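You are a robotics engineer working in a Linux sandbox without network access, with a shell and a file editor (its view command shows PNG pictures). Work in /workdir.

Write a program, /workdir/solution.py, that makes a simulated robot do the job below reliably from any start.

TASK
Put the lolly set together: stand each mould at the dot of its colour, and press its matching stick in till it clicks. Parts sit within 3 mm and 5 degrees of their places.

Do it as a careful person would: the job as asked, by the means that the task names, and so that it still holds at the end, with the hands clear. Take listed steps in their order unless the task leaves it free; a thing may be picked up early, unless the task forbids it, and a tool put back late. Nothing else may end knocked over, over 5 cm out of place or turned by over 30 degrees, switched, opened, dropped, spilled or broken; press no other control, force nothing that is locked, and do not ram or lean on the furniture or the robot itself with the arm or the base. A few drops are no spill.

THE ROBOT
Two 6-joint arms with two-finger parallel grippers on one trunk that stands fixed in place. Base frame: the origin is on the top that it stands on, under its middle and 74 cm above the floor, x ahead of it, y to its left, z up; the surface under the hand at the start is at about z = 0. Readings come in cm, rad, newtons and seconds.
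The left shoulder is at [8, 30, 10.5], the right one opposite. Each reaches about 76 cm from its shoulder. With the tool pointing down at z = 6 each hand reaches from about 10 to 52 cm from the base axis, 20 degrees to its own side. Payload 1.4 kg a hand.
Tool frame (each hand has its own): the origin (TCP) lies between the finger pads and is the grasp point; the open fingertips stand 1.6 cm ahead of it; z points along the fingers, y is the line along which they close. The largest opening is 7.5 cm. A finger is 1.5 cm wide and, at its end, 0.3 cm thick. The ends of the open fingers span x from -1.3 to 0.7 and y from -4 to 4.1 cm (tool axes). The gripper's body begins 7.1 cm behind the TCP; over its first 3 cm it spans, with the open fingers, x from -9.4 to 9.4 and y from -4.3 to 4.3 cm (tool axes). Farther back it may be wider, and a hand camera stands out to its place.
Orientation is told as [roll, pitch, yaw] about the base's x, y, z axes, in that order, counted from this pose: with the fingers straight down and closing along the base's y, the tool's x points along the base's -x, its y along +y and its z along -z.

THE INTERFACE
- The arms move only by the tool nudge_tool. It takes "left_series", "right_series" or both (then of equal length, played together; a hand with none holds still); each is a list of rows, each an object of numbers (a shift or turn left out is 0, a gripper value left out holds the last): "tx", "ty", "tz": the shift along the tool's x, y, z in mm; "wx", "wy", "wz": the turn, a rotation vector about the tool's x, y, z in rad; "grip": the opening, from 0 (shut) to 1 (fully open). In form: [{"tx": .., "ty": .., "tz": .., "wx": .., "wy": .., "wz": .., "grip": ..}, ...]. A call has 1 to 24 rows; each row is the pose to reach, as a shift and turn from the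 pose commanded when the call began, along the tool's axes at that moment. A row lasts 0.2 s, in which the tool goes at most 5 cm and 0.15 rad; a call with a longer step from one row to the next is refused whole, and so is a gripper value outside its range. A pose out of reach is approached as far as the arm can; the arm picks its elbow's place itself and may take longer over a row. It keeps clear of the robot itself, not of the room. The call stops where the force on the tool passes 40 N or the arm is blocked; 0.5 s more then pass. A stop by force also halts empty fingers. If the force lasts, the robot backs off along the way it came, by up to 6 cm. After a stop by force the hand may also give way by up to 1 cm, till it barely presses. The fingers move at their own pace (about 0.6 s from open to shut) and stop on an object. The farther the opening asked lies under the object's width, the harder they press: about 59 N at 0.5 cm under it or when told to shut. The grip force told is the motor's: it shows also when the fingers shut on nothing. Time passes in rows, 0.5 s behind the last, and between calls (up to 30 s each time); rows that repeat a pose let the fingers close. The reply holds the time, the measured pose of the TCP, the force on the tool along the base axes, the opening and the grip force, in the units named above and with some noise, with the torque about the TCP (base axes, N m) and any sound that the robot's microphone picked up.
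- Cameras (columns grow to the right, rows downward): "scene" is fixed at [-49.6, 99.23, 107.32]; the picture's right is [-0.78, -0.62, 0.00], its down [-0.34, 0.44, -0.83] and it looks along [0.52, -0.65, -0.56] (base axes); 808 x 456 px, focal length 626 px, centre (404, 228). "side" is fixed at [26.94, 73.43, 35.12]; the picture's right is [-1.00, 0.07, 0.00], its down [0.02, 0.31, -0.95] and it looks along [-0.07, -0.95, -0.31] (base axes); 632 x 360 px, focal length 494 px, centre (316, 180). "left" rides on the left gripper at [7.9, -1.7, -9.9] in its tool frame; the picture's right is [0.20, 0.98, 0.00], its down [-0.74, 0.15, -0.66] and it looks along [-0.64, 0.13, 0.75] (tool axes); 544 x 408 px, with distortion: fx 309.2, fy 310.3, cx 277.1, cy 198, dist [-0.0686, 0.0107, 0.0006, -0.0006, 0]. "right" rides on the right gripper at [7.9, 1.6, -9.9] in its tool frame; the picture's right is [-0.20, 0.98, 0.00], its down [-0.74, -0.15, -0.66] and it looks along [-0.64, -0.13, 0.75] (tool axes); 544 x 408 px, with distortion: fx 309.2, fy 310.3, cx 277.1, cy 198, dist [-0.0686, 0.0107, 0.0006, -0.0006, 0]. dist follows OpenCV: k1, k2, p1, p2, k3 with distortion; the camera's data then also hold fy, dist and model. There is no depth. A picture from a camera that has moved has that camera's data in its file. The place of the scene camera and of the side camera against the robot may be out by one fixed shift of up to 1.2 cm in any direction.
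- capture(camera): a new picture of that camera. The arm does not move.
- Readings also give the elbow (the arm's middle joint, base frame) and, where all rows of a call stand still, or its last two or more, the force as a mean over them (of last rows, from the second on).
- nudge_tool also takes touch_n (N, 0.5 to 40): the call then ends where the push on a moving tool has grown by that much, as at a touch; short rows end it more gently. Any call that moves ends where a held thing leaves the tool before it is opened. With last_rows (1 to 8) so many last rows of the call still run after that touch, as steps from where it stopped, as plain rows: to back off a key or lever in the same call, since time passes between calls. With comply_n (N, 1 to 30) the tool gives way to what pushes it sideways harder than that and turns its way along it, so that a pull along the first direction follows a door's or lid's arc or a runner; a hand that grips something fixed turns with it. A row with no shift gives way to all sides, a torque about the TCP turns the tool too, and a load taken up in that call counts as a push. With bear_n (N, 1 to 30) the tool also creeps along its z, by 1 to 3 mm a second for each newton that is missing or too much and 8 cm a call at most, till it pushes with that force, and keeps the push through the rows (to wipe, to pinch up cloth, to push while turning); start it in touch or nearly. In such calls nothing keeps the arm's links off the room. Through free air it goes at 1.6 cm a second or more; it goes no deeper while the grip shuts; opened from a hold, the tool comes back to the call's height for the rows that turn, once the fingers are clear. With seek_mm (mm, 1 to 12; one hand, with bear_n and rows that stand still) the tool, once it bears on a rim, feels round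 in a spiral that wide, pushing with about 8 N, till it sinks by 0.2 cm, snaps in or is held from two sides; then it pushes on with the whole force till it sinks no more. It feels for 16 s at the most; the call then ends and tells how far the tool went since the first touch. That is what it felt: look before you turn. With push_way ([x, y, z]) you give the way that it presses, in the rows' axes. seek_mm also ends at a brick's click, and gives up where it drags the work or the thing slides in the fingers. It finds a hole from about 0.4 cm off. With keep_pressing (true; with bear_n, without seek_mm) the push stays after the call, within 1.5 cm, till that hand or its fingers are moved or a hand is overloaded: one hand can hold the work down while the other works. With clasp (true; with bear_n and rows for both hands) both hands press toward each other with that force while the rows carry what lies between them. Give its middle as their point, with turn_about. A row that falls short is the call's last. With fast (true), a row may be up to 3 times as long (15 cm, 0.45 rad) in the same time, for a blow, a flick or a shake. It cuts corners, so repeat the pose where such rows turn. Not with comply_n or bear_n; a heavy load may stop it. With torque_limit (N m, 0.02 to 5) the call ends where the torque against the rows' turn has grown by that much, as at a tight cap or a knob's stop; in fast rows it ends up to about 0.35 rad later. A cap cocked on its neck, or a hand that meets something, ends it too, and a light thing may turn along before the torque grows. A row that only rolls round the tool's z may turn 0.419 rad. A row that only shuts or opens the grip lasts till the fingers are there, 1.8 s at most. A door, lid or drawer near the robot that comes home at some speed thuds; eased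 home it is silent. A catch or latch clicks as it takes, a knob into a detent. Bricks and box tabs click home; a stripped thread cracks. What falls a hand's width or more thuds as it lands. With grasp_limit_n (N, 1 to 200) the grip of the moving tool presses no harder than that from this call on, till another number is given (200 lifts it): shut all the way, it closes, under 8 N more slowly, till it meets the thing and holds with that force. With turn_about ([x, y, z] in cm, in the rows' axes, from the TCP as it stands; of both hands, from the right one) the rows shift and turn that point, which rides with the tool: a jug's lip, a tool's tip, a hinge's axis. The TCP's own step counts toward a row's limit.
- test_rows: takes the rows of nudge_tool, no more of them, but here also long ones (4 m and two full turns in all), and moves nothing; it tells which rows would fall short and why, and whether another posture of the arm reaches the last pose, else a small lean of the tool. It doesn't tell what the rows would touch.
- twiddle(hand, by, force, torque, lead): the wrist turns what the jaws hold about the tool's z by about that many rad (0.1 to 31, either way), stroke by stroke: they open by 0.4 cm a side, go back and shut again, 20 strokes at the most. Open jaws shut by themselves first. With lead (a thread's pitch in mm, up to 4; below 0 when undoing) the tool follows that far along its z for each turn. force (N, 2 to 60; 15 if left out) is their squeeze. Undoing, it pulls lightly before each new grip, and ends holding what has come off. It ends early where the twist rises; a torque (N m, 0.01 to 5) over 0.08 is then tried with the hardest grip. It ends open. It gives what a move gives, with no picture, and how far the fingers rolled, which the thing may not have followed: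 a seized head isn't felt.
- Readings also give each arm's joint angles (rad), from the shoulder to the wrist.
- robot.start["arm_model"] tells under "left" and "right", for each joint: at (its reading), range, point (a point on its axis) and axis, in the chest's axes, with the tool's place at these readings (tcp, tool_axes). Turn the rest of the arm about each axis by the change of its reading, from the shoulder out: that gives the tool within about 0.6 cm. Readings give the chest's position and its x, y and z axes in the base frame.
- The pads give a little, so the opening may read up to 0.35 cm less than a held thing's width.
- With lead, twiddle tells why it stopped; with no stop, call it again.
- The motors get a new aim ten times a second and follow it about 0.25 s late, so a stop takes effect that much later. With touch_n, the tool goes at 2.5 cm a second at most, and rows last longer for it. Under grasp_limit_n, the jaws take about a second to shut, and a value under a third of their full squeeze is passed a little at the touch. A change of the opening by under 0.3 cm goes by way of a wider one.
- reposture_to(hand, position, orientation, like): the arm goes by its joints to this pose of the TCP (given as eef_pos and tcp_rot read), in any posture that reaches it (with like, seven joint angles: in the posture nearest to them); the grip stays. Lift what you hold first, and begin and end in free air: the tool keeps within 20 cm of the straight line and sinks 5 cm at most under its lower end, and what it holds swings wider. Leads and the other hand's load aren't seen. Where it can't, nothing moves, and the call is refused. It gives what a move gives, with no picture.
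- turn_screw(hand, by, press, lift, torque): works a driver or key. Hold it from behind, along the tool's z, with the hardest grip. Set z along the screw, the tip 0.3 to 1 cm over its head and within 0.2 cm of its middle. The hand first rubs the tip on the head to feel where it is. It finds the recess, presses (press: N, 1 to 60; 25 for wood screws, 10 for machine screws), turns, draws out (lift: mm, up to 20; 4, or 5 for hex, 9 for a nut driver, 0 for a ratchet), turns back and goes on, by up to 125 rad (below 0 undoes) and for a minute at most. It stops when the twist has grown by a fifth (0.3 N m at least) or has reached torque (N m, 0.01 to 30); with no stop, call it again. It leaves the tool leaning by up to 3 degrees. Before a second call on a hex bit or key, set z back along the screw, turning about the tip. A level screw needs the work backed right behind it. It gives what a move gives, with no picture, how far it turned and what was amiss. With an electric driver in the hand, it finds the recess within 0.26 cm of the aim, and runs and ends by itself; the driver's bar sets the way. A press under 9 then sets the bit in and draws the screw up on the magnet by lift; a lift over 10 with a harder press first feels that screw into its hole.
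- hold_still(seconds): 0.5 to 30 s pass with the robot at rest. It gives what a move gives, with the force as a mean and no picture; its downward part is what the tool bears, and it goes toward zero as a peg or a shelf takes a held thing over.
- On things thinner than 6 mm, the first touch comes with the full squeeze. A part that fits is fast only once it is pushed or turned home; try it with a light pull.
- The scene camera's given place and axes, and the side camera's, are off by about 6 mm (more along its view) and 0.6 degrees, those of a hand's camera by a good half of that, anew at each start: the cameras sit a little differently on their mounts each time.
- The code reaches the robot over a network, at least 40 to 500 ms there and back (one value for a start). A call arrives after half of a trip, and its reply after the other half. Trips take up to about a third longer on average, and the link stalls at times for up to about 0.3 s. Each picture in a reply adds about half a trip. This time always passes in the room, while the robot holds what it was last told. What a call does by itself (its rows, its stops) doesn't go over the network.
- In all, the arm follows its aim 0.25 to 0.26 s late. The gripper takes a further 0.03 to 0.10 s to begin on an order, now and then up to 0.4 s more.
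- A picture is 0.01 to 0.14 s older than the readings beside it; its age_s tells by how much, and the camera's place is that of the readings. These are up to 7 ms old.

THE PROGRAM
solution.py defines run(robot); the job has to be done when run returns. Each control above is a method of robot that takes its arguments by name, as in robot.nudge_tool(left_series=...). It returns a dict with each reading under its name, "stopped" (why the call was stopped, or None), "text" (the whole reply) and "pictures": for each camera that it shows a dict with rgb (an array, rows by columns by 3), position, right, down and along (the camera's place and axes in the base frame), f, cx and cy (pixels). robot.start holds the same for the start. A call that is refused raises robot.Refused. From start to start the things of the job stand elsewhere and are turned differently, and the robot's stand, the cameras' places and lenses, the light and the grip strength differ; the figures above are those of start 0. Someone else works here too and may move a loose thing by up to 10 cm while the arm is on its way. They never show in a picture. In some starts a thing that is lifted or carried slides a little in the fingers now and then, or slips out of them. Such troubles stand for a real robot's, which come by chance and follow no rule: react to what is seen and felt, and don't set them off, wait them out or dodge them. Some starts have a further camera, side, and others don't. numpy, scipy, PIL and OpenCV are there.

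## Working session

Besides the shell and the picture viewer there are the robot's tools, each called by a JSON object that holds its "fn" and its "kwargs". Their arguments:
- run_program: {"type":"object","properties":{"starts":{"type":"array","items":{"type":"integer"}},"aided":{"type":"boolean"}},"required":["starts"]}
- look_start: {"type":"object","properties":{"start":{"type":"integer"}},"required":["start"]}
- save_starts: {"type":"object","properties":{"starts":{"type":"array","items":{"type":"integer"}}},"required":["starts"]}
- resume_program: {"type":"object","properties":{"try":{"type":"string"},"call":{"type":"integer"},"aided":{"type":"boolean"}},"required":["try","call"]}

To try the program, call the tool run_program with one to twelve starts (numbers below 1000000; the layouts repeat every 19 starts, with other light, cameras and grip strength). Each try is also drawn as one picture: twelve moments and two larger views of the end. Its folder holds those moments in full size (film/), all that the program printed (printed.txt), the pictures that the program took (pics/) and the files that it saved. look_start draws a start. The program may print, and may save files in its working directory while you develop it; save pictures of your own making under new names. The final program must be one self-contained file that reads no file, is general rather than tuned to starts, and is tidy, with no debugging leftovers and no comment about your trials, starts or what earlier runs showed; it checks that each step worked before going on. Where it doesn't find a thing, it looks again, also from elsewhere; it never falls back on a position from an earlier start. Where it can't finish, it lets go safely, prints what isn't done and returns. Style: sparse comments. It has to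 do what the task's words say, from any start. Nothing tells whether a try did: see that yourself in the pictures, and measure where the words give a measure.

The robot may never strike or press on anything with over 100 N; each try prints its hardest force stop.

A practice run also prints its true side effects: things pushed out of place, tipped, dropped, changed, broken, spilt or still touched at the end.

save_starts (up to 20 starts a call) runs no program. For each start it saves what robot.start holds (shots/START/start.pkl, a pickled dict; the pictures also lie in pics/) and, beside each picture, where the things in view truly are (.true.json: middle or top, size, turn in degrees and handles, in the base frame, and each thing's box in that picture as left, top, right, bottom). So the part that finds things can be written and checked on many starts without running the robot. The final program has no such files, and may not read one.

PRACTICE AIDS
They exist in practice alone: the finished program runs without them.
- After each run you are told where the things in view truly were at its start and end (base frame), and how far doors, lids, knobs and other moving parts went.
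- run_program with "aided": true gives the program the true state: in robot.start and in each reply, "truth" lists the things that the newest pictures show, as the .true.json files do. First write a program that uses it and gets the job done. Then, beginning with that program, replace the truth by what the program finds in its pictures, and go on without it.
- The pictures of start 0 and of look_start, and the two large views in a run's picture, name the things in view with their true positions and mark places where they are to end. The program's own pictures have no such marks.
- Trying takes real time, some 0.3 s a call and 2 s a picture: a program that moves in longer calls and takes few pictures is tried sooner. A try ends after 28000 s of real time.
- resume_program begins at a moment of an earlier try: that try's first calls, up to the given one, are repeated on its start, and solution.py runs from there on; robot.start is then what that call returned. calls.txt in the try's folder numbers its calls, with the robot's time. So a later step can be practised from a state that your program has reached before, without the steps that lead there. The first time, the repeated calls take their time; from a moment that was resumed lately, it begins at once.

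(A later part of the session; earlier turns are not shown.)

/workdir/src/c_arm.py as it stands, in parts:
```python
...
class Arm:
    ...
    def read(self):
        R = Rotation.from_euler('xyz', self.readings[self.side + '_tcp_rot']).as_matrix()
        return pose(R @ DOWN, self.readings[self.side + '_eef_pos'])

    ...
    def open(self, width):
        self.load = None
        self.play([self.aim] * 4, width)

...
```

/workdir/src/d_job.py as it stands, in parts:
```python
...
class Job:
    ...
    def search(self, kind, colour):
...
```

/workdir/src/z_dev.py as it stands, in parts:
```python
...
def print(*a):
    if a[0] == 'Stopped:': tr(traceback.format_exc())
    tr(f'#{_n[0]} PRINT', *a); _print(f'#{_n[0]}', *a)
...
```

```bash
cd /workdir; awk -v a=186 -v b=225 '{n=$1; sub("#","",n); n+=0} n>=a && n<=b' runs/015_start45/trace.txt | cut -c1-400 | grep -v ' find '; echo; for r in 012_start13 012_start6 014_start34 015_start45 015_start43 014_start25; do echo == $r; python - <<E
import re
L=open('/workdir/runs/$r/trace.txt').read().split('\n')
k=0
for i,l in enumerate(L):
    m=re.match(r'\s+#(\d+) ([lr]) n=\d+ at \[(.*?)\] off \[(.*?)\]',l)
    if m and max(abs(float(x)) for x in m[4].split())>1.4 and m[2]=='l':
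        print(l[:150]); k+=1
        if k>5: break
E
done
```

```text
  #187 r n=5 at [ 22.54 -15.34   2.31] off [ 0.43 -0.14  0.15] [-0.27 -0.48 -0.08] F [-0.3 -0.2  1.7] w 4.23 
  #188 r n=4 at [ 22.26 -15.58   3.73] off [ 0.15 -0.38 -0.43] [-0.94  0.35 -0.09] F [-0.1  0.2 -1.8] w 4.23 
  #189 r n=4 at [ 22.61 -15.3    6.39] off [ 0.22 -0.34 -0.35] [-0.68  0.04 -0.13] F [1.7 0.5 0.3] w 4.23 
  #190 r n=4 at [ 22.46 -15.31   8.71] off [ 0.14 -0.31 -0.45] [-0.87  0.25 -0.13] F [ 1.2 -0.7 -1.1] w 4.23 
  #191 load 0.98 tool in part [-0.02  0.67 -6.67] lean 73.6
#191 t=277.6 == lay_down ['right']
  #192 r n=22 at [19.31 -0.25  6.07] off [ 0.31 -0.25  0.21] [-0.03 -0.65 -0.63] F [ 0.5 -0.1  0.6] w 4.23 
  #193 r n=4 at [19.32 -0.21  2.31] off [ 0.32 -0.21  0.35] [-0.05 -0.73 -0.53] F [-0.6 -0.2  3.3] w 4.23 
  #194 r n=2 at [19.27 -0.16  2.27] off [ 0.59 -0.37  0.65] [-0.21 -1.39 -0.79] F [-1.1 -1.8  4. ] w 4.23 
  #195 r n=2 at [19.25 -0.12  2.24] off [ 0.75 -0.49  0.93] [-0.36 -2.05 -1.05] F [-0.5 -1.8  5.9] w 4.23 
#195 INJECT ('mould', 'green') right [19.09, -0.01, 2.22]
  #196 TEXT injected []
#196 PRINT Trying again: the right arm was stopped: injected
#196 t=290.0 == regroup []
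  #197 r n=4 at [18.88 -0.07  3.76] off [-0.21 -0.06 -1.96] [-0.73  1.27  0.49] F [ 0.   0.4 -2.5] w 4.33 
  #198 r n=3 at [18.6  -0.06  5.38] off [-0.28  0.01 -1.88] [-0.38  1.22  0.82] F [-0.4  0.  -1. ] w 4.33 
  #199 r n=3 at [18.38  0.03  7.29] off [-0.22  0.09 -1.59] [-0.46  1.24  0.96] F [-1.2 -0.2 -1.3] w 4.33 
  #200 l n=4 at [22.17 31.67 25.37] off [-0.1  -0.04 -0.3 ] [-0.22  0.61 -0.23] F [ 1.   0.8 -1. ] w 7.5 
  #201 l n=4 at [22.17 31.67 25.38] off [-0.1  -0.04 -0.29] [-0.22  0.61 -0.23] F [-0.3  0.9 -1.2] w 7.5 
#201 t=296.9 == lay_down ['right']
  #202 r n=4 at [18.68  0.27  4.54] off [-0.32  0.27 -1.32] [-0.    1.81  1.13] F [ 0.8  1.8 -0.1] w 4.33 
  #203 r n=4 at [18.7   0.44  2.27] off [-0.3   0.44  0.31] [1.16 1.18 1.03] F [ 0.3  0.3 12.3] w 4.28 
  #204 r n=2 at [18.75  0.41  2.25] off [-0.55  0.85  0.59] [2.58 1.92 1.49] F [ 0.1 -1.2 11.3] w 4.28 
  #205 r n=2 at [18.73  0.42  2.22] off [-0.77  0.92  0.85] [2.87 2.36 1.57] F [-1.3 -2.8 12.2] w 4.28 
  #206 r n=2 at [18.75  0.44  2.2 ] off [-0.75  0.94  1.08] [3.05 2.27 1.48] F [-2.2 -3.7 13.7] w 4.28 
#206 t=303.0 == let_go ['right']
  #207 r n=4 at [17.75 -0.32  2.33] off [-1.75  0.18  1.21] [1.1  3.91 1.44] F [-4.6 -3.8 16.3] w 7.43 
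  #208 r n=5 at [17.55 -0.31  5.21] off [-0.2   0.01 -1.62] [-0.53  1.19  0.57] F [ 0.5  1.9 -0.3] w 7.49 
#208 t=306.2 == grasp ['mould', 'green']
  #208 PLAN left at [ 0.    0.73 -6.6 ] z [-0.   -0.97  0.26] y [1. 0. 0.] open 7.4
#208 t=306.2 == park ['right']
  #210 r n=29 at [ 22.8  -33.63  16.38] off [ 0.8   0.37 -1.62] [0.58 1.24 1.65] F [0.7 0.1 0.9] w 7.49 
  #211 l n=24 at [18.89  0.46  9.65] off [0.13 0.1  0.39] [-0.4  -0.36  0.25] F [-0.1  0.3  1.2] w 7.5 
#212 PRINT Trying again: the green mould is not where it was
#212 t=319.2 == regroup []
  #213 r n=3 at [ 23.21 -33.33  18.5 ] off [ 0.54  0.29 -1.88] [0.54 2.45 0.87] F [-1.  -0.6 -0.9] w 7.49 
  #214 r n=4 at [ 23.21 -33.33  18.51] off [ 0.54  0.29 -1.87] [0.54 2.45 0.87] F [ 0.   0.2 -0.8] w 7.49 
  #215 l n=4 at [18.46  1.39 12.94] off [ 0.15  0.02 -0.56] [ 0.65  0.25 -0.2 ] F [ 0.5  0.4 -1.8] w 7.5 
  #216 l n=3 at [18.53  1.55 16.44] off [0.07 0.16 0.  ] [-0.1  -0.06  0.11] F [-0.8  2.5 -0.9] w 7.5 
  #217 l n=4 at [18.53  1.55 16.45] off [0.07 0.16 0.01] [-0.15 -0.09  0.11] F [-0.8  2.1 -0.8] w 7.5 
#217 t=326.5 == search ['mould', 'green']
#217 t=326.5 == park ['left']
  #218 l n=20 at [24.22 32.01 18.03] off [0.22 0.01 0.03] [ 0.38 -0.31 -0.1 ] F [0.1 0.3 1.2] w 7.5 
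  #219 r n=20 at [17.79 -4.14 16.79] off [-0.03  0.07 -1.21] [0.56 1.4  1.22] F [-0.1 -1.4 -0.8] w 7.49 
  #220 stand [0.25, 0.92] [ 34.93 -11.96   0.13] -6.7 bend [-0.06  3.86 -0.01] ([36.1, -13.8, 3.2], -6.0)
#220 t=335.8 == study ['right', 'mould', 'green']
  #221 r n=11 at [10.29  2.69 17.02] off [-0.04 -0.15 -0.98] [0.56 1.5  1.27] F [ 1.2 -2.1 -2.1] w 7.49 
  #222 stand NOT SEEN [0.29]
  #223 r n=19 at [14.72  1.14 16.43] off [ 0.06  0.08 -1.57] [-0.52  1.35  0.6 ] F [-0.3  1.3 -1.2] w 7.49 
  #224 stand NOT SEEN [0.0]
  #225 r n=11 at [12.04  1.41 16.89] off [-0.05  0.06 -1.11] [0.54 1.53 1.33] F [-0.7 -2.3 -0.7] w 7.49 

== 012_start13
  #564 l n=5 at [21.15 29.04 33.54] off [ 3.94 -0.44 -1.05] [-1.69 -0.5   0.52] F [ 1.1 -0.9 -1.2] w 7.51 
  #592 l n=4 at [21.24 28.83 33.76] off [ 3.67 -0.04 -1.58] [ 0.07  1.15 -0.03] F [ 3.4  0.5 -3.4] w 7.51 
  #620 l n=4 at [20.93 29.48 33.46] off [ 3.62  0.05 -1.68] [0.   1.03 0.01] F [ 2.5 -0.7 -2.1] w 7.51 
  #652 l n=4 at [20.96 29.37 33.79] off [ 3.65 -0.07 -1.46] [-0.71 -0.48 -0.15] F [ 2.5  1.1 -3.7] w 7.51 
  #683 l n=4 at [20.87 29.46 33.73] off [ 3.62  0.02 -1.69] [0.02 0.13 0.24] F [ 2.5 -0.4 -3.4] w 7.51 
  #714 l n=4 at [20.8  29.65 33.71] off [ 3.57  0.15 -1.76] [0.83 0.39 0.11] F [ 2.9 -0.8 -2.5] w 7.51 
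== 012_start6
  #535 l n=4 at [19.77 29.81 31.58] off [ 3.65  0.01 -1.66] [-0.57  1.44  0.16] F [ 1.5  0.9 -1.9] w 7.49 
  #562 l n=4 at [19.77 29.81 31.67] off [ 3.58  0.13 -1.79] [-0.03  1.03  0.13] F [ 1.3 -0.5 -2.5] w 7.49 
  #592 l n=4 at [19.58 30.23 31.55] off [ 3.35  0.54 -2.02] [1.32 2.14 0.21] F [ 1.3 -1.2 -0.6] w 7.49 
  #623 l n=4 at [19.36 30.66 31.45] off [ 3.46  0.29 -1.92] [0.17 1.13 0.03] F [ 0.3 -1.  -0.8] w 7.49 
  #665 l n=4 at [19.35 30.57 31.59] off [ 3.55  0.03 -1.77] [-0.64  0.5  -0.34] F [ 1.8 -0.1 -2.1] w 7.49 
  #692 l n=4 at [19.31 30.54 31.79] off [ 3.46  0.39 -1.89] [0.57 0.38 0.55] F [ 0.  -0.9  0.8] w 7.49 
== 014_start34
  #476 l n=4 at [18.83 31.72 31.46] off [ 3.39  0.25 -2.09] [ 0.06 -0.04  0.09] F [ 0.4  0.5 -2.1] w 7.52 
  #501 l n=4 at [18.82 31.79 31.58] off [ 3.4   0.32 -2.06] [0.09 0.   0.2 ] F [ 0.7 -0.1 -2.3] w 7.52 
  #523 l n=4 at [18.74 31.93 31.74] off [ 3.32  0.34 -2.04] [-0.   -0.   -0.11] F [-0.1 -0.6 -2.2] w 7.52 
  #545 l n=4 at [18.72 31.96 31.82] off [ 3.4   0.26 -2.1 ] [-0.  0.  0.] F [-0.5  0.3 -0.6] w 7.52 
  #601 l n=4 at [18.55 31.94 31.88] off [ 3.25  0.22 -2.07] [-0.09  0.58 -0.54] F [ 0.7 -0.5 -0.5] w 7.52 
  #623 l n=4 at [18.5  32.05 31.97] off [ 3.33  0.33 -2.1 ] [0.1  0.07 0.16] F [ 0.5 -0.6 -1.8] w 7.52 
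== 015_start45
  #567 l n=4 at [19.94 30.21 31.95] off [ 3.54  0.05 -1.78] [-0.26  2.66 -0.07] F [ 2.   0.9 -1.1] w 7.48 
  #605 l n=4 at [19.98 30.13 32.07] off [ 3.49  0.12 -1.93] [-0.  3. -0.] F [ 1.7 -0.6 -2.2] w 7.48 
  #643 l n=4 at [19.98 30.09 32.15] off [ 3.5   0.1  -1.94] [ 0.  2. -0.] F [ 1.5  0.7 -0.7] w 7.48 
  #681 l n=4 at [19.96 30.2  32.22] off [ 3.47  0.21 -1.95] [ 0.29  2.   -0.01] F [ 0.5 -0.9 -0.6] w 7.48 
  #691 l n=4 at [19.79 30.69 32.15] off [ 3.35  0.52 -2.03] [0.96 2.53 0.32] F [ 0.6 -0.5  0.3] w 7.48 
  #695 l n=4 at [19.79 30.54 32.28] off [ 3.44  0.23 -1.87] [0.06 2.05 0.1 ] F [ 0.7 -0.7 -1.7] w 7.48 
== 015_start43
  #741 l n=23 at [ 13.39 -21.57  18.72] off [1.08 2.59 0.72] [2.67 3.21 5.69] F [ 0.3 -3.7  1.9] w 7.49 
  #895 l n=4 at [19.18 29.58 32.39] off [ 3.34 -0.02 -2.03] [-0.05  2.9  -0.03] F [ 1.1 -0.4 -2.6] w 7.49 
  #899 l n=4 at [19.1  29.82 32.37] off [ 3.28  0.2  -2.21] [0.8  3.24 0.33] F [ 0.8 -0.9 -0.6] w 7.49 
  #1051 l n=4 at [18.97 29.99 32.44] off [ 3.33 -0.01 -2.12] [-0.23  2.88 -0.25] F [ 0.3  0.5 -2.7] w 7.49 
  #1055 l n=4 at [19.17 29.57 32.96] off [ 3.56 -0.36 -1.71] [-1.32  0.94  0.04] F [ 1.   1.  -3.5] w 7.49 
  #1057 l n=4 at [19.15 29.81 33.08] off [ 3.33  0.24 -2.01] [0.37 1.07 0.5 ] F [-0.4 -1.   2.8] w 7.49 
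== 014_start25
  #191 l n=5 at [19.67  5.03  2.21] off [-1.53  0.34  0.98] [ 0.39  3.19 -0.18] F [-4.3  1.  13.7] w 4.52 
```

```bash
cd /workdir; cat runs/01[0-5]_*/trace.txt | grep TEXT | sed -E 's/#[0-9]+//; s/-?[0-9]+(\.[0-9]+)?/N/g' | sort | uniq -c | sort -rn | cut -c1-520 | head -30
```

```text
    162    TEXT None ['heard: snap']
     60    TEXT None ['left hand out of reach, approached as far as the arm can: row N (row N: joint N at its end (N is at the shoulder); short by N cm and N rad)']
     44    TEXT injected []
     10    TEXT None ['right hand out of reach, approached as far as the arm can: row N (row N: joint N at its end (N is at the shoulder); short by N cm and N rad)']
      8    TEXT None ['stops so far: N']
      8    TEXT None ['left hand out of reach, approached as far as the arm can: row N (row N: joint N at its end (N is at the shoulder); short by N cm and N rad)', 'stops so far: N']
      7    TEXT None ["right hand out of reach, approached as far as the arm can: row N (row N: the arm would meet the robot's body; short by N cm and N rad)", 'stops so far: N']
      4    TEXT None ["right hand out of reach, approached as far as the arm can: row N (row N: the arm would meet the robot's body; short by N cm and N rad)"]
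      2    TEXT stopped in row N (left hand): the held thing left the tool; the commanded pose is now the measured one ['stopped in row N (left hand): the held thing left the tool; the commanded pose is now the measured one']
      2    TEXT None ['right hand out of reach, approached as far as the arm can: row N (row N: the arm would meet the other arm; short by N cm and N rad)']
      1    TEXT stopped in row N (right hand): the arm was blocked (arm near the robot's body); the commanded pose is now the measured one ["right hand out of reach, approached as far as the arm can: row N (row N: the arm would meet the robot's body; short by N cm and N rad)", 'stops so far: N', "stopped in row N (right hand): the arm was blocked (arm near the robot's body); the commanded pose is now the measured one"]
      1    TEXT None ['left hand out of reach, approached as far as the arm can: row N (row N: the arm would meet the other arm; short by N cm and N rad)']
      1    TEXT None ["right hand out of reach, approached as far as the arm can: row N (row N: the arm can't take that pose from this posture; short by N cm and N rad)"]
```

```bash
cd /workdir; awk -v a=918 -v b=972 '{n=$1; sub("#","",n); n+=0} n>=a && n<=b' runs/015_start42/trace.txt | cut -c1-170 | grep -v -e ' find ' -e ' stand ' | head -80; grep -c 'out of reach' runs/013*/trace.txt
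```

```text
  #918 load 0.99 tool in part [-0.06  0.03  2.85] lean 15.6
  #918 MEASURE [-0.04 -0.14  7.46] [-0.32 -0.69  0.11] tip [ 0.03 -0.18  1.71]
  #919 r n=2 at [ 37.03 -20.72  19.74] off [ 0.12 -0.33  0.07] [ 0.57 -1.11 -0.04] F [-1.2 -0.8  0.2] w 1.09 
  #920 load 0.99 tool in part [-0.06  0.03  2.85] lean 15.6
  #920 MEASURE [ 0.18 -0.15  7.22] [-0.27 -0.63  0.1 ] tip [ 0.24 -0.17  1.47]
  #921 r n=4 at [ 37.02 -20.56  16.47] off [ 0.29 -0.25 -0.48] [ 0.1  -0.47  0.07] F [ 1.2  0.1 -0.8] w 1.09 
  #922 load 1.00 tool in part [-0.06  0.03  2.85] lean 15.6
  #922 MEASURE [-0.01 -0.2   3.92] [ 0.24  0.2  -0.49] tip [-0.03 -0.17 -1.83]
  #923 r n=2 at [ 36.98 -20.42  15.91] off [ 0.32 -0.31 -0.32] [ 0.33 -0.06 -0.17] F [ 2.2 -0.3  1.3] w 1.09 
  #924 load 1.00 tool in part [-0.06  0.03  2.85] lean 15.6
  #924 MEASURE [ 0.03 -0.07  3.38] [ 0.33  0.25 -0.26] tip [ 0.   -0.03 -2.37]
#924 INJECT ('stick', 'blue') right [37.02, -20.26, 14.69]
  #925 TEXT injected []
#925 PRINT Trying again: the right arm was stopped: injected
#925 t=1288.8 == regroup []
  #926 r n=4 at [ 36.79 -20.34  18.05] off [-0.23 -0.08 -0.14] [0. 0. 0.] F [-1.5 -0.3 -1.9] w 1.1 
  #927 l n=4 at [23.75 31.61 21.83] off [-0.03 -0.22 -0.23] [-0.72  0.55 -0.29] F [-0.1  0.7 -1.1] w 7.47 
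  #928 l n=4 at [23.75 31.61 21.84] off [-0.03 -0.22 -0.22] [-0.72  0.55 -0.29] F [ 0.6  1.2 -0.8] w 7.47 
#928 t=1293.4 == press_stick []
  #929 r n=7 at [ 27.83 -22.74  23.  ] off [ 0.27 -0.01  0.  ] [0.   0.06 0.59] F [ 1.4 -0.8  1.8] w 1.1 
  #930 load 0.52 tool in part [-0.06  0.04  2.27] lean 21.6
  #931 r n=7 at [ 36.39 -20.28  19.67] off [-0.5   0.2  -0.03] [0.04 0.88 0.39] F [-0.7  0.2 -1.3] w 1.1 
  #932 load 0.61 tool in part [-0.29  0.04  2.18] lean 19.0
  #932 MEASURE [-0.17  0.53  7.78] [-0.24 -1.94  0.65] tip [0.02 0.5  2.03]
  #933 r n=3 at [ 36.83 -20.71  18.81] off [-0.46  0.2  -0.02] [-0.17  0.4   0.43] F [-2.8  0.  -2. ] w 1.1 
  #934 load 0.76 tool in part [-1.57  0.04  2.24] lean 26.9
  #934 MEASURE [ 1.05 -0.04  6.7 ] [-0.29  7.42  0.06] tip [ 0.31 -0.06  1.  ]
  #935 r n=4 at [ 36.67 -20.82  17.37] off [0.68 0.48 0.92] [ 0.67 -2.19  0.38] F [2.2 0.9 2.6] w 1.1 
  #936 load 0.80 tool in part [-1.57  0.04  2.24] lean 26.9
  #936 MEASURE [ 1.21 -0.16  5.57] [ 0.05 -2.99 -0.19] tip [ 1.51 -0.16 -0.17]
  #937 r n=4 at [ 37.17 -20.58  15.85] off [2.27 0.91 1.68] [ 2.03 -6.34  0.25] F [3.1 0.6 2.1] w 1.1 
  #938 load 0.61 tool in part [-1.57  0.04  2.24] lean 26.9
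  #938 MEASURE [ 2.   -0.16  4.17] [ 0.09 -4.69  0.2 ] tip [ 2.47 -0.15 -1.56]
  #939 r n=4 at [ 37.25 -20.73  14.01] off [2.87 1.15 1.88] [ 3.09 -7.84  0.4 ] F [4.  0.5 2.1] w 1.1 
  #940 load 0.51 tool in part [-0.16  0.04  1.67] lean 25.4
  #940 MEASURE [ 1.3  -0.13  2.81] [ 0.11 -6.41  2.23] tip [ 1.94 -0.11 -2.91]
  #941 r n=3 at [ 37.38 -20.61  13.95] off [2.24 1.28 3.12] [ 4.3  -8.67  0.95] F [-2.3  0.2 10.2] w 1.1 
  #942 load 0.40 tool in part [1.31 0.03 1.1 ] lean 18.8
  #942 MEASURE [0.46 0.03 3.03] [ -0.93 -10.92   1.6 ] tip [ 1.55 -0.04 -2.61]
  #943 r n=3 at [ 38.16 -20.49  14.01] off [1.98 1.26 3.82] [ 3.78 -9.04  1.15] F [-3.1 -0.1 16.2] w 1.1 
  #944 load 0.67 tool in part [-1.46  0.03  2.18] lean 26.7
  #944 MEASURE [ 3.4  -0.06  2.38] [-0.2   1.5  -0.82] tip [ 3.25 -0.08 -3.37]
  #945 r n=4 at [ 37.07 -20.7   13.9 ] off [3.25 1.67 2.9 ] [ 4.83 -9.71  0.56] F [ 1.2  0.5 10.8] w 1.1 
  #946 load 0.83 tool in part [-1.46  0.03  2.18] lean 26.7
  #946 MEASURE [2.85 0.03 2.32] [-0.99 -5.78 -0.3 ] tip [ 3.43 -0.08 -3.4 ]
  #947 r n=2 at [ 36.98 -20.82  13.88] off [3.44 1.63 2.84] [ 3.91 -9.59  0.49] F [2.3 1.7 7.9] w 1.1 
  #948 load 0.84 tool in part [-1.46  0.03  2.18] lean 26.7
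  #948 MEASURE [2.74 0.   2.33] [-0.97 -6.26 -0.09] tip [ 3.37 -0.09 -3.38]
  #949 r n=2 at [ 36.96 -20.84  13.88] off [3.4  1.66 2.96] [ 4.06 -9.74  0.56] F [1.8 1.4 9. ] w 1.1 
  #950 load 0.89 tool in part [-1.46  0.03  2.18] lean 26.7
  #950 MEASURE [ 2.64 -0.04  2.34] [-0.79 -6.46 -0.28] tip [ 3.28 -0.12 -3.37]
  #951 r n=2 at [ 36.97 -20.85  13.87] off [3.33 1.61 3.05] [ 4.3  -9.89  0.56] F [ 1.4  1.5 10.1] w 1.1 
  #952 load 0.84 tool in part [-1.46  0.03  2.18] lean 26.7
  #952 MEASURE [2.78 0.03 2.3 ] [-1.27 -5.96  0.11] tip [ 3.38 -0.1  -3.41]
  #953 r n=3 at [ 36.85 -20.96  13.82] off [3.59 1.86 4.04] [  5.06 -11.49   0.86] F [-1.3  0.9 15.4] w 1.1 
  #954 load 0.84 tool in part [-1.46  0.03  2.18] lean 26.7
  #954 MEASURE [ 2.56 -0.06  2.32] [-0.75 -7.45 -0.06] tip [ 3.3  -0.13 -3.38]
  #955 r n=2 at [ 36.87 -20.96  13.71] off [3.49 1.8  4.55] [  5.37 -11.77   0.96] F [-1.8  0.1 16.8] w 1.1 
  #956 load 0.86 tool in part [-1.46  0.03  2.18] lean 26.7
  #956 MEASURE [ 2.46 -0.12  2.34] [-0.51 -7.85 -0.29] tip [ 3.25 -0.17 -3.36]
  #957 r n=2 at [ 36.9  -20.93  13.46] off [3.41 1.75 4.92] [  5.5  -11.79   1.01] F [-3.7 -0.8 19.5] w 1.1 
  #958 load 0.93 tool in part [-1.46  0.03  2.18] lean 26.7
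  #958 MEASURE [ 2.61 -0.08  2.32] [-0.97 -7.69  0.03] tip [ 3.38 -0.17 -3.38]
  #959 r n=2 at [ 36.86 -20.98  13.34] off [3.47 1.75 5.53] [  5.49 -12.69   1.13] F [-5.3 -0.4 21.5] w 1.1 
  #960 load 0.91 tool in part [-1.46  0.03  2.18] lean 26.7
  #960 MEASURE [ 2.63 -0.09  2.32] [-1.04 -8.38 -0.06] tip [ 3.47 -0.19 -3.37]
  #961 r n=2 at [ 36.88 -20.99  13.14] off [3.54 1.78 5.93] [  5.32 -13.15   1.25] F [-6.8 -0.7 26. ] w 1.1 
  #962 load 0.86 tool in part [-1.46  0.03  2.18] lean 26.7
  #962 MEASURE [ 2.83 -0.07  2.31] [-1.31 -8.93  0.03] tip [ 3.72 -0.2  -3.37]
  #963 r n=2 at [ 37.09 -20.97  13.08] off [3.89 1.88 6.54] [  5.53 -14.14   1.09] F [-7.3 -1.3 28.3] w 1.1 
  #964 load 0.92 tool in part [-1.46  0.03  2.18] lean 26.7
  #964 MEASURE [ 2.95 -0.13  2.32] [ -1.   -10.35  -0.51] tip [ 3.98 -0.24 -3.33]
  #965 r n=4 at [ 37.31 -20.71  13.88] off [0.22 0.26 0.8 ] [ 0.84 -1.74  0.24] F [-2.3 -2.1  2.7] w 1.1 
#965 t=1329.1 == let_go ['right']
  #966 r n=4 at [ 37.28 -20.56  13.8 ] off [0.19 0.41 0.72] [ 0.92 -1.67  0.48] F [-1.4  0.3  1.5] w 3.01 
  #967 r n=5 at [ 37.16 -20.51  18.04] off [-0.12  0.05 -0.26] [-0.    0.41  0.24] F [-1.9  0.  -1.6] w 3.01 
  #968 r n=9 at [ 32.77 -21.79  18.28] off [-0.14  0.06  0.28] [ 0.06 -0.55  0.43] F [-0.5 -0.1  1.3] w 3.01 
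  #969 SEATED False stick 0.42 [-0.   -0.04 -0.14] [ 5.1  -1.25 -3.32]
#969 PRINT Trying again: the blue stick is not home
#969 t=1335.1 == regroup []
runs/013_start14/trace.txt:0
runs/013_start15/trace.txt:0
runs/013_start16/trace.txt:0
runs/013_start17/trace.txt:0
runs/013_start18/trace.txt:0
runs/013_start20/trace.txt:0
runs/013_start21/trace.txt:0
runs/013_start22/trace.txt:0
runs/013_start23/trace.txt:0
runs/013_start24/trace.txt:0
```

```bash
cd /workdir; python - <<'E'
import re,glob,numpy as np
for pat in ('013','014','015'):
    A=[]
    for d in sorted(glob.glob(f'runs/{pat}_*')):
        first=False
        for l in open(d+'/trace.txt'):
            if '== stand_mould' in l or '== press_stick' in l: first=True; kind='mould' in l
            m=re.search(r'#(\d+) MEASURE \[(.*?)\] \[(.*?)\] tip \[(.*?)\]',l)
            if m:
                o=np.array(m[2].split(),float); t=np.array(m[4].split(),float)
                if not first: A.append((np.hypot(*o[:2]),np.hypot(*t[:2]),kind,d,m[1]))
                first=False
    a=np.array([x[:3] for x in A],float)
    for k in (0,1):
        b=a[a[:,2]==k]; print(pat,k,len(b),np.percentile(b[:,0],[50,90,99,100]).round(2),np.percentile(b[:,1],[50,90,99,100]).round(2))
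    print(sorted({(x[3][5:]) for x in A if min(x[:2])>1.0}))
E
```

```text
013 0 356 [0.14 0.3  0.54 0.89] [0.18 0.34 0.55 0.57]
013 1 382 [0.1  0.26 0.53 0.88] [0.11 0.26 0.53 0.73]
[]
014 0 326 [0.16 0.31 0.72 1.54] [0.18 0.34 0.56 2.06]
014 1 317 [0.09 0.26 0.61 0.68] [0.1  0.25 0.55 0.64]
['014_start25']
015 0 453 [0.16 0.31 2.76 3.4 ] [0.2  0.37 3.38 3.99]
015 1 633 [0.11 0.3  0.76 4.9 ] [0.12 0.33 0.73 3.45]
['015_start42', '015_start44']
```

```bash
cd /workdir; grep -h -A1 -e "meet the robot's body" -e "meet the other arm" -e "can't take that pose" runs/01[0-5]_*/trace.txt | grep -v '^--' | sed -E 's/out of reach, approached as far as the arm can//' | cut -c1-200; grep -h -B6 -e "meet the other arm" runs/01[0-5]_*/trace.txt | grep == | cut -c1-100
```

```text
  #741 TEXT None ['left hand : row 20 (row 20: the arm would meet the other arm; short by 1.1 cm and 0.052 rad)']
  #741 l n=23 at [ 13.39 -21.57  18.72] off [1.08 2.59 0.72] [2.67 3.21 5.69] F [ 0.3 -3.7  1.9] w 7.49 
  #743 TEXT None ['right hand : row 1 (row 1: the arm would meet the other arm; short by 0.4 cm and 0.0 rad)']
  #743 r n=9 at [ 38.83 -40.51  18.44] off [10.66 12.    0.44] [-1.03 -2.25 27.45] F [-0.9  1.  -0.1] w 7.49 
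  #744 TEXT None ['right hand : row 1 (row 1: the arm would meet the other arm; short by 1.3 cm and 0.052 rad)']
  #744 r n=4 at [ 38.83 -40.52  18.44] off [ 0.5  -0.15 -3.97] [ 2.44  7.62 -0.  ] F [-0.2  0.9  0.3] w 7.49 
  #872 TEXT None ["right hand : row 22 (row 22: the arm would meet the robot's body; short by 0.2 cm and 0.07 rad)"]
  #872 r n=31 at [ 15.01 -29.69  12.69] off [ 1.43 -0.45  3.21] [  0.22  -0.28 -10.84] F [0.7 0.6 2.4] w 4.92 
  #877 TEXT None ["right hand : row 3 (row 3: the arm would meet the robot's body; short by 1.5 cm and 0.105 rad)"]
  #877 r n=7 at [ 14.14 -29.69  13.97] off [ 0.56 -0.45  4.49] [  1.82 -16.41  -7.81] F [-0.5 -0.9  1.6] w 4.89 
  #881 TEXT None ["right hand : row 2 (row 2: the arm would meet the robot's body; short by 0.4 cm and 0.035 rad)"]
  #881 r n=7 at [ 14.04 -29.82  13.95] off [ 0.46 -0.58  4.47] [  1.58 -16.29  -6.53] F [-0.4  1.   0.9] w 4.89 
  #885 TEXT None ["right hand : row 2 (row 2: the arm would meet the robot's body; short by 1.0 cm and 0.07 rad)"]
  #885 r n=7 at [ 13.87 -29.65  14.01] off [ 0.29 -0.41  4.53] [  1.62 -16.74  -6.61] F [-0.4  0.9  0.4] w 4.89 
  #896 TEXT None ["right hand : row 2 (row 2: the arm can't take that pose from this posture; short by 2.8 cm and 0.087 rad)"]
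  #896 r n=28 at [ 13.82 -28.9   15.17] off [-33.51  17.65  -2.14] [ -6.36 -23.3   37.64] F [0.4 0.1 1.5] w 3.8 
  #1048 TEXT stopped in row 17 (right hand): the arm was blocked (arm near the robot's body); the commanded pose is now the measured one ["right hand : row 17 (row 17: the arm would meet the robot's b
#1048 PRINT Trying again: the right arm was stopped: stopped in row 17 (right hand): the arm was blocked (arm near the robot's body); the commanded pose is now the measured one
  #1052 TEXT None ["right hand : row 5 (row 5: the arm would meet the robot's body; short by 1.3 cm and 0.087 rad)", 'stops so far: 1']
  #1052 r n=11 at [ 13.8  -30.18  16.4 ] off [ 0.22 -0.94  6.92] [  0.49 -25.66  -1.08] F [-0.8  0.1  0.1] w 4.89 
  #1056 TEXT None ["right hand : row 3 (row 3: the arm would meet the robot's body; short by 0.6 cm and 0.035 rad)", 'stops so far: 1']
  #1056 r n=11 at [ 12.95 -30.33  17.53] off [-0.63 -1.09  8.05] [ -0.21 -34.21   2.32] F [-2.1  1.   0.4] w 4.88 
  #1058 TEXT None ["right hand : row 3 (row 3: the arm would meet the robot's body; short by 0.7 cm and 0.052 rad)", 'stops so far: 1']
  #1058 r n=9 at [ 13.82 -30.27  15.5 ] off [ 0.24 -1.03  6.02] [ -0.26 -25.72   0.36] F [-1.2  0.2 -1.2] w 4.88 
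  #1062 TEXT None ["right hand : row 2 (row 2: the arm would meet the robot's body; short by 1.5 cm and 0.105 rad)", 'stops so far: 1']
  #1062 r n=11 at [ 11.82 -30.74  18.47] off [-1.76 -1.5   8.99] [ -2.54 -42.83   2.42] F [0.3 1.1 1. ] w 4.89 
  #1064 TEXT None ["right hand : row 4 (row 4: the arm would meet the robot's body; short by 1.4 cm and 0.105 rad)", 'stops so far: 1']
  #1064 r n=11 at [ 12.82 -30.44  16.58] off [-0.76 -1.2   7.1 ] [ -1.24 -32.74   2.12] F [-1.1  0.1 -0.5] w 4.89 
  #1066 TEXT None ["right hand : row 2 (row 2: the arm would meet the robot's body; short by 1.3 cm and 0.105 rad)", 'stops so far: 1']
  #1066 r n=9 at [ 12.81 -30.43  16.56] off [-0.77 -1.19  7.08] [ -1.14 -32.78   2.09] F [-0.8 -0.3  0.9] w 4.89 
  #1068 TEXT None ["right hand : row 2 (row 2: the arm would meet the robot's body; short by 1.2 cm and 0.105 rad)", 'stops so far: 1']
  #1068 r n=9 at [ 12.85 -30.41  16.58] off [-0.73 -1.17  7.1 ] [ -1.27 -32.87   1.77] F [ 0.1  1.6 -0.6] w 4.89 
#740 t=1335.6 == study ['left', 'stick', 'red']
#743 t=1343.0 == regroup []
```

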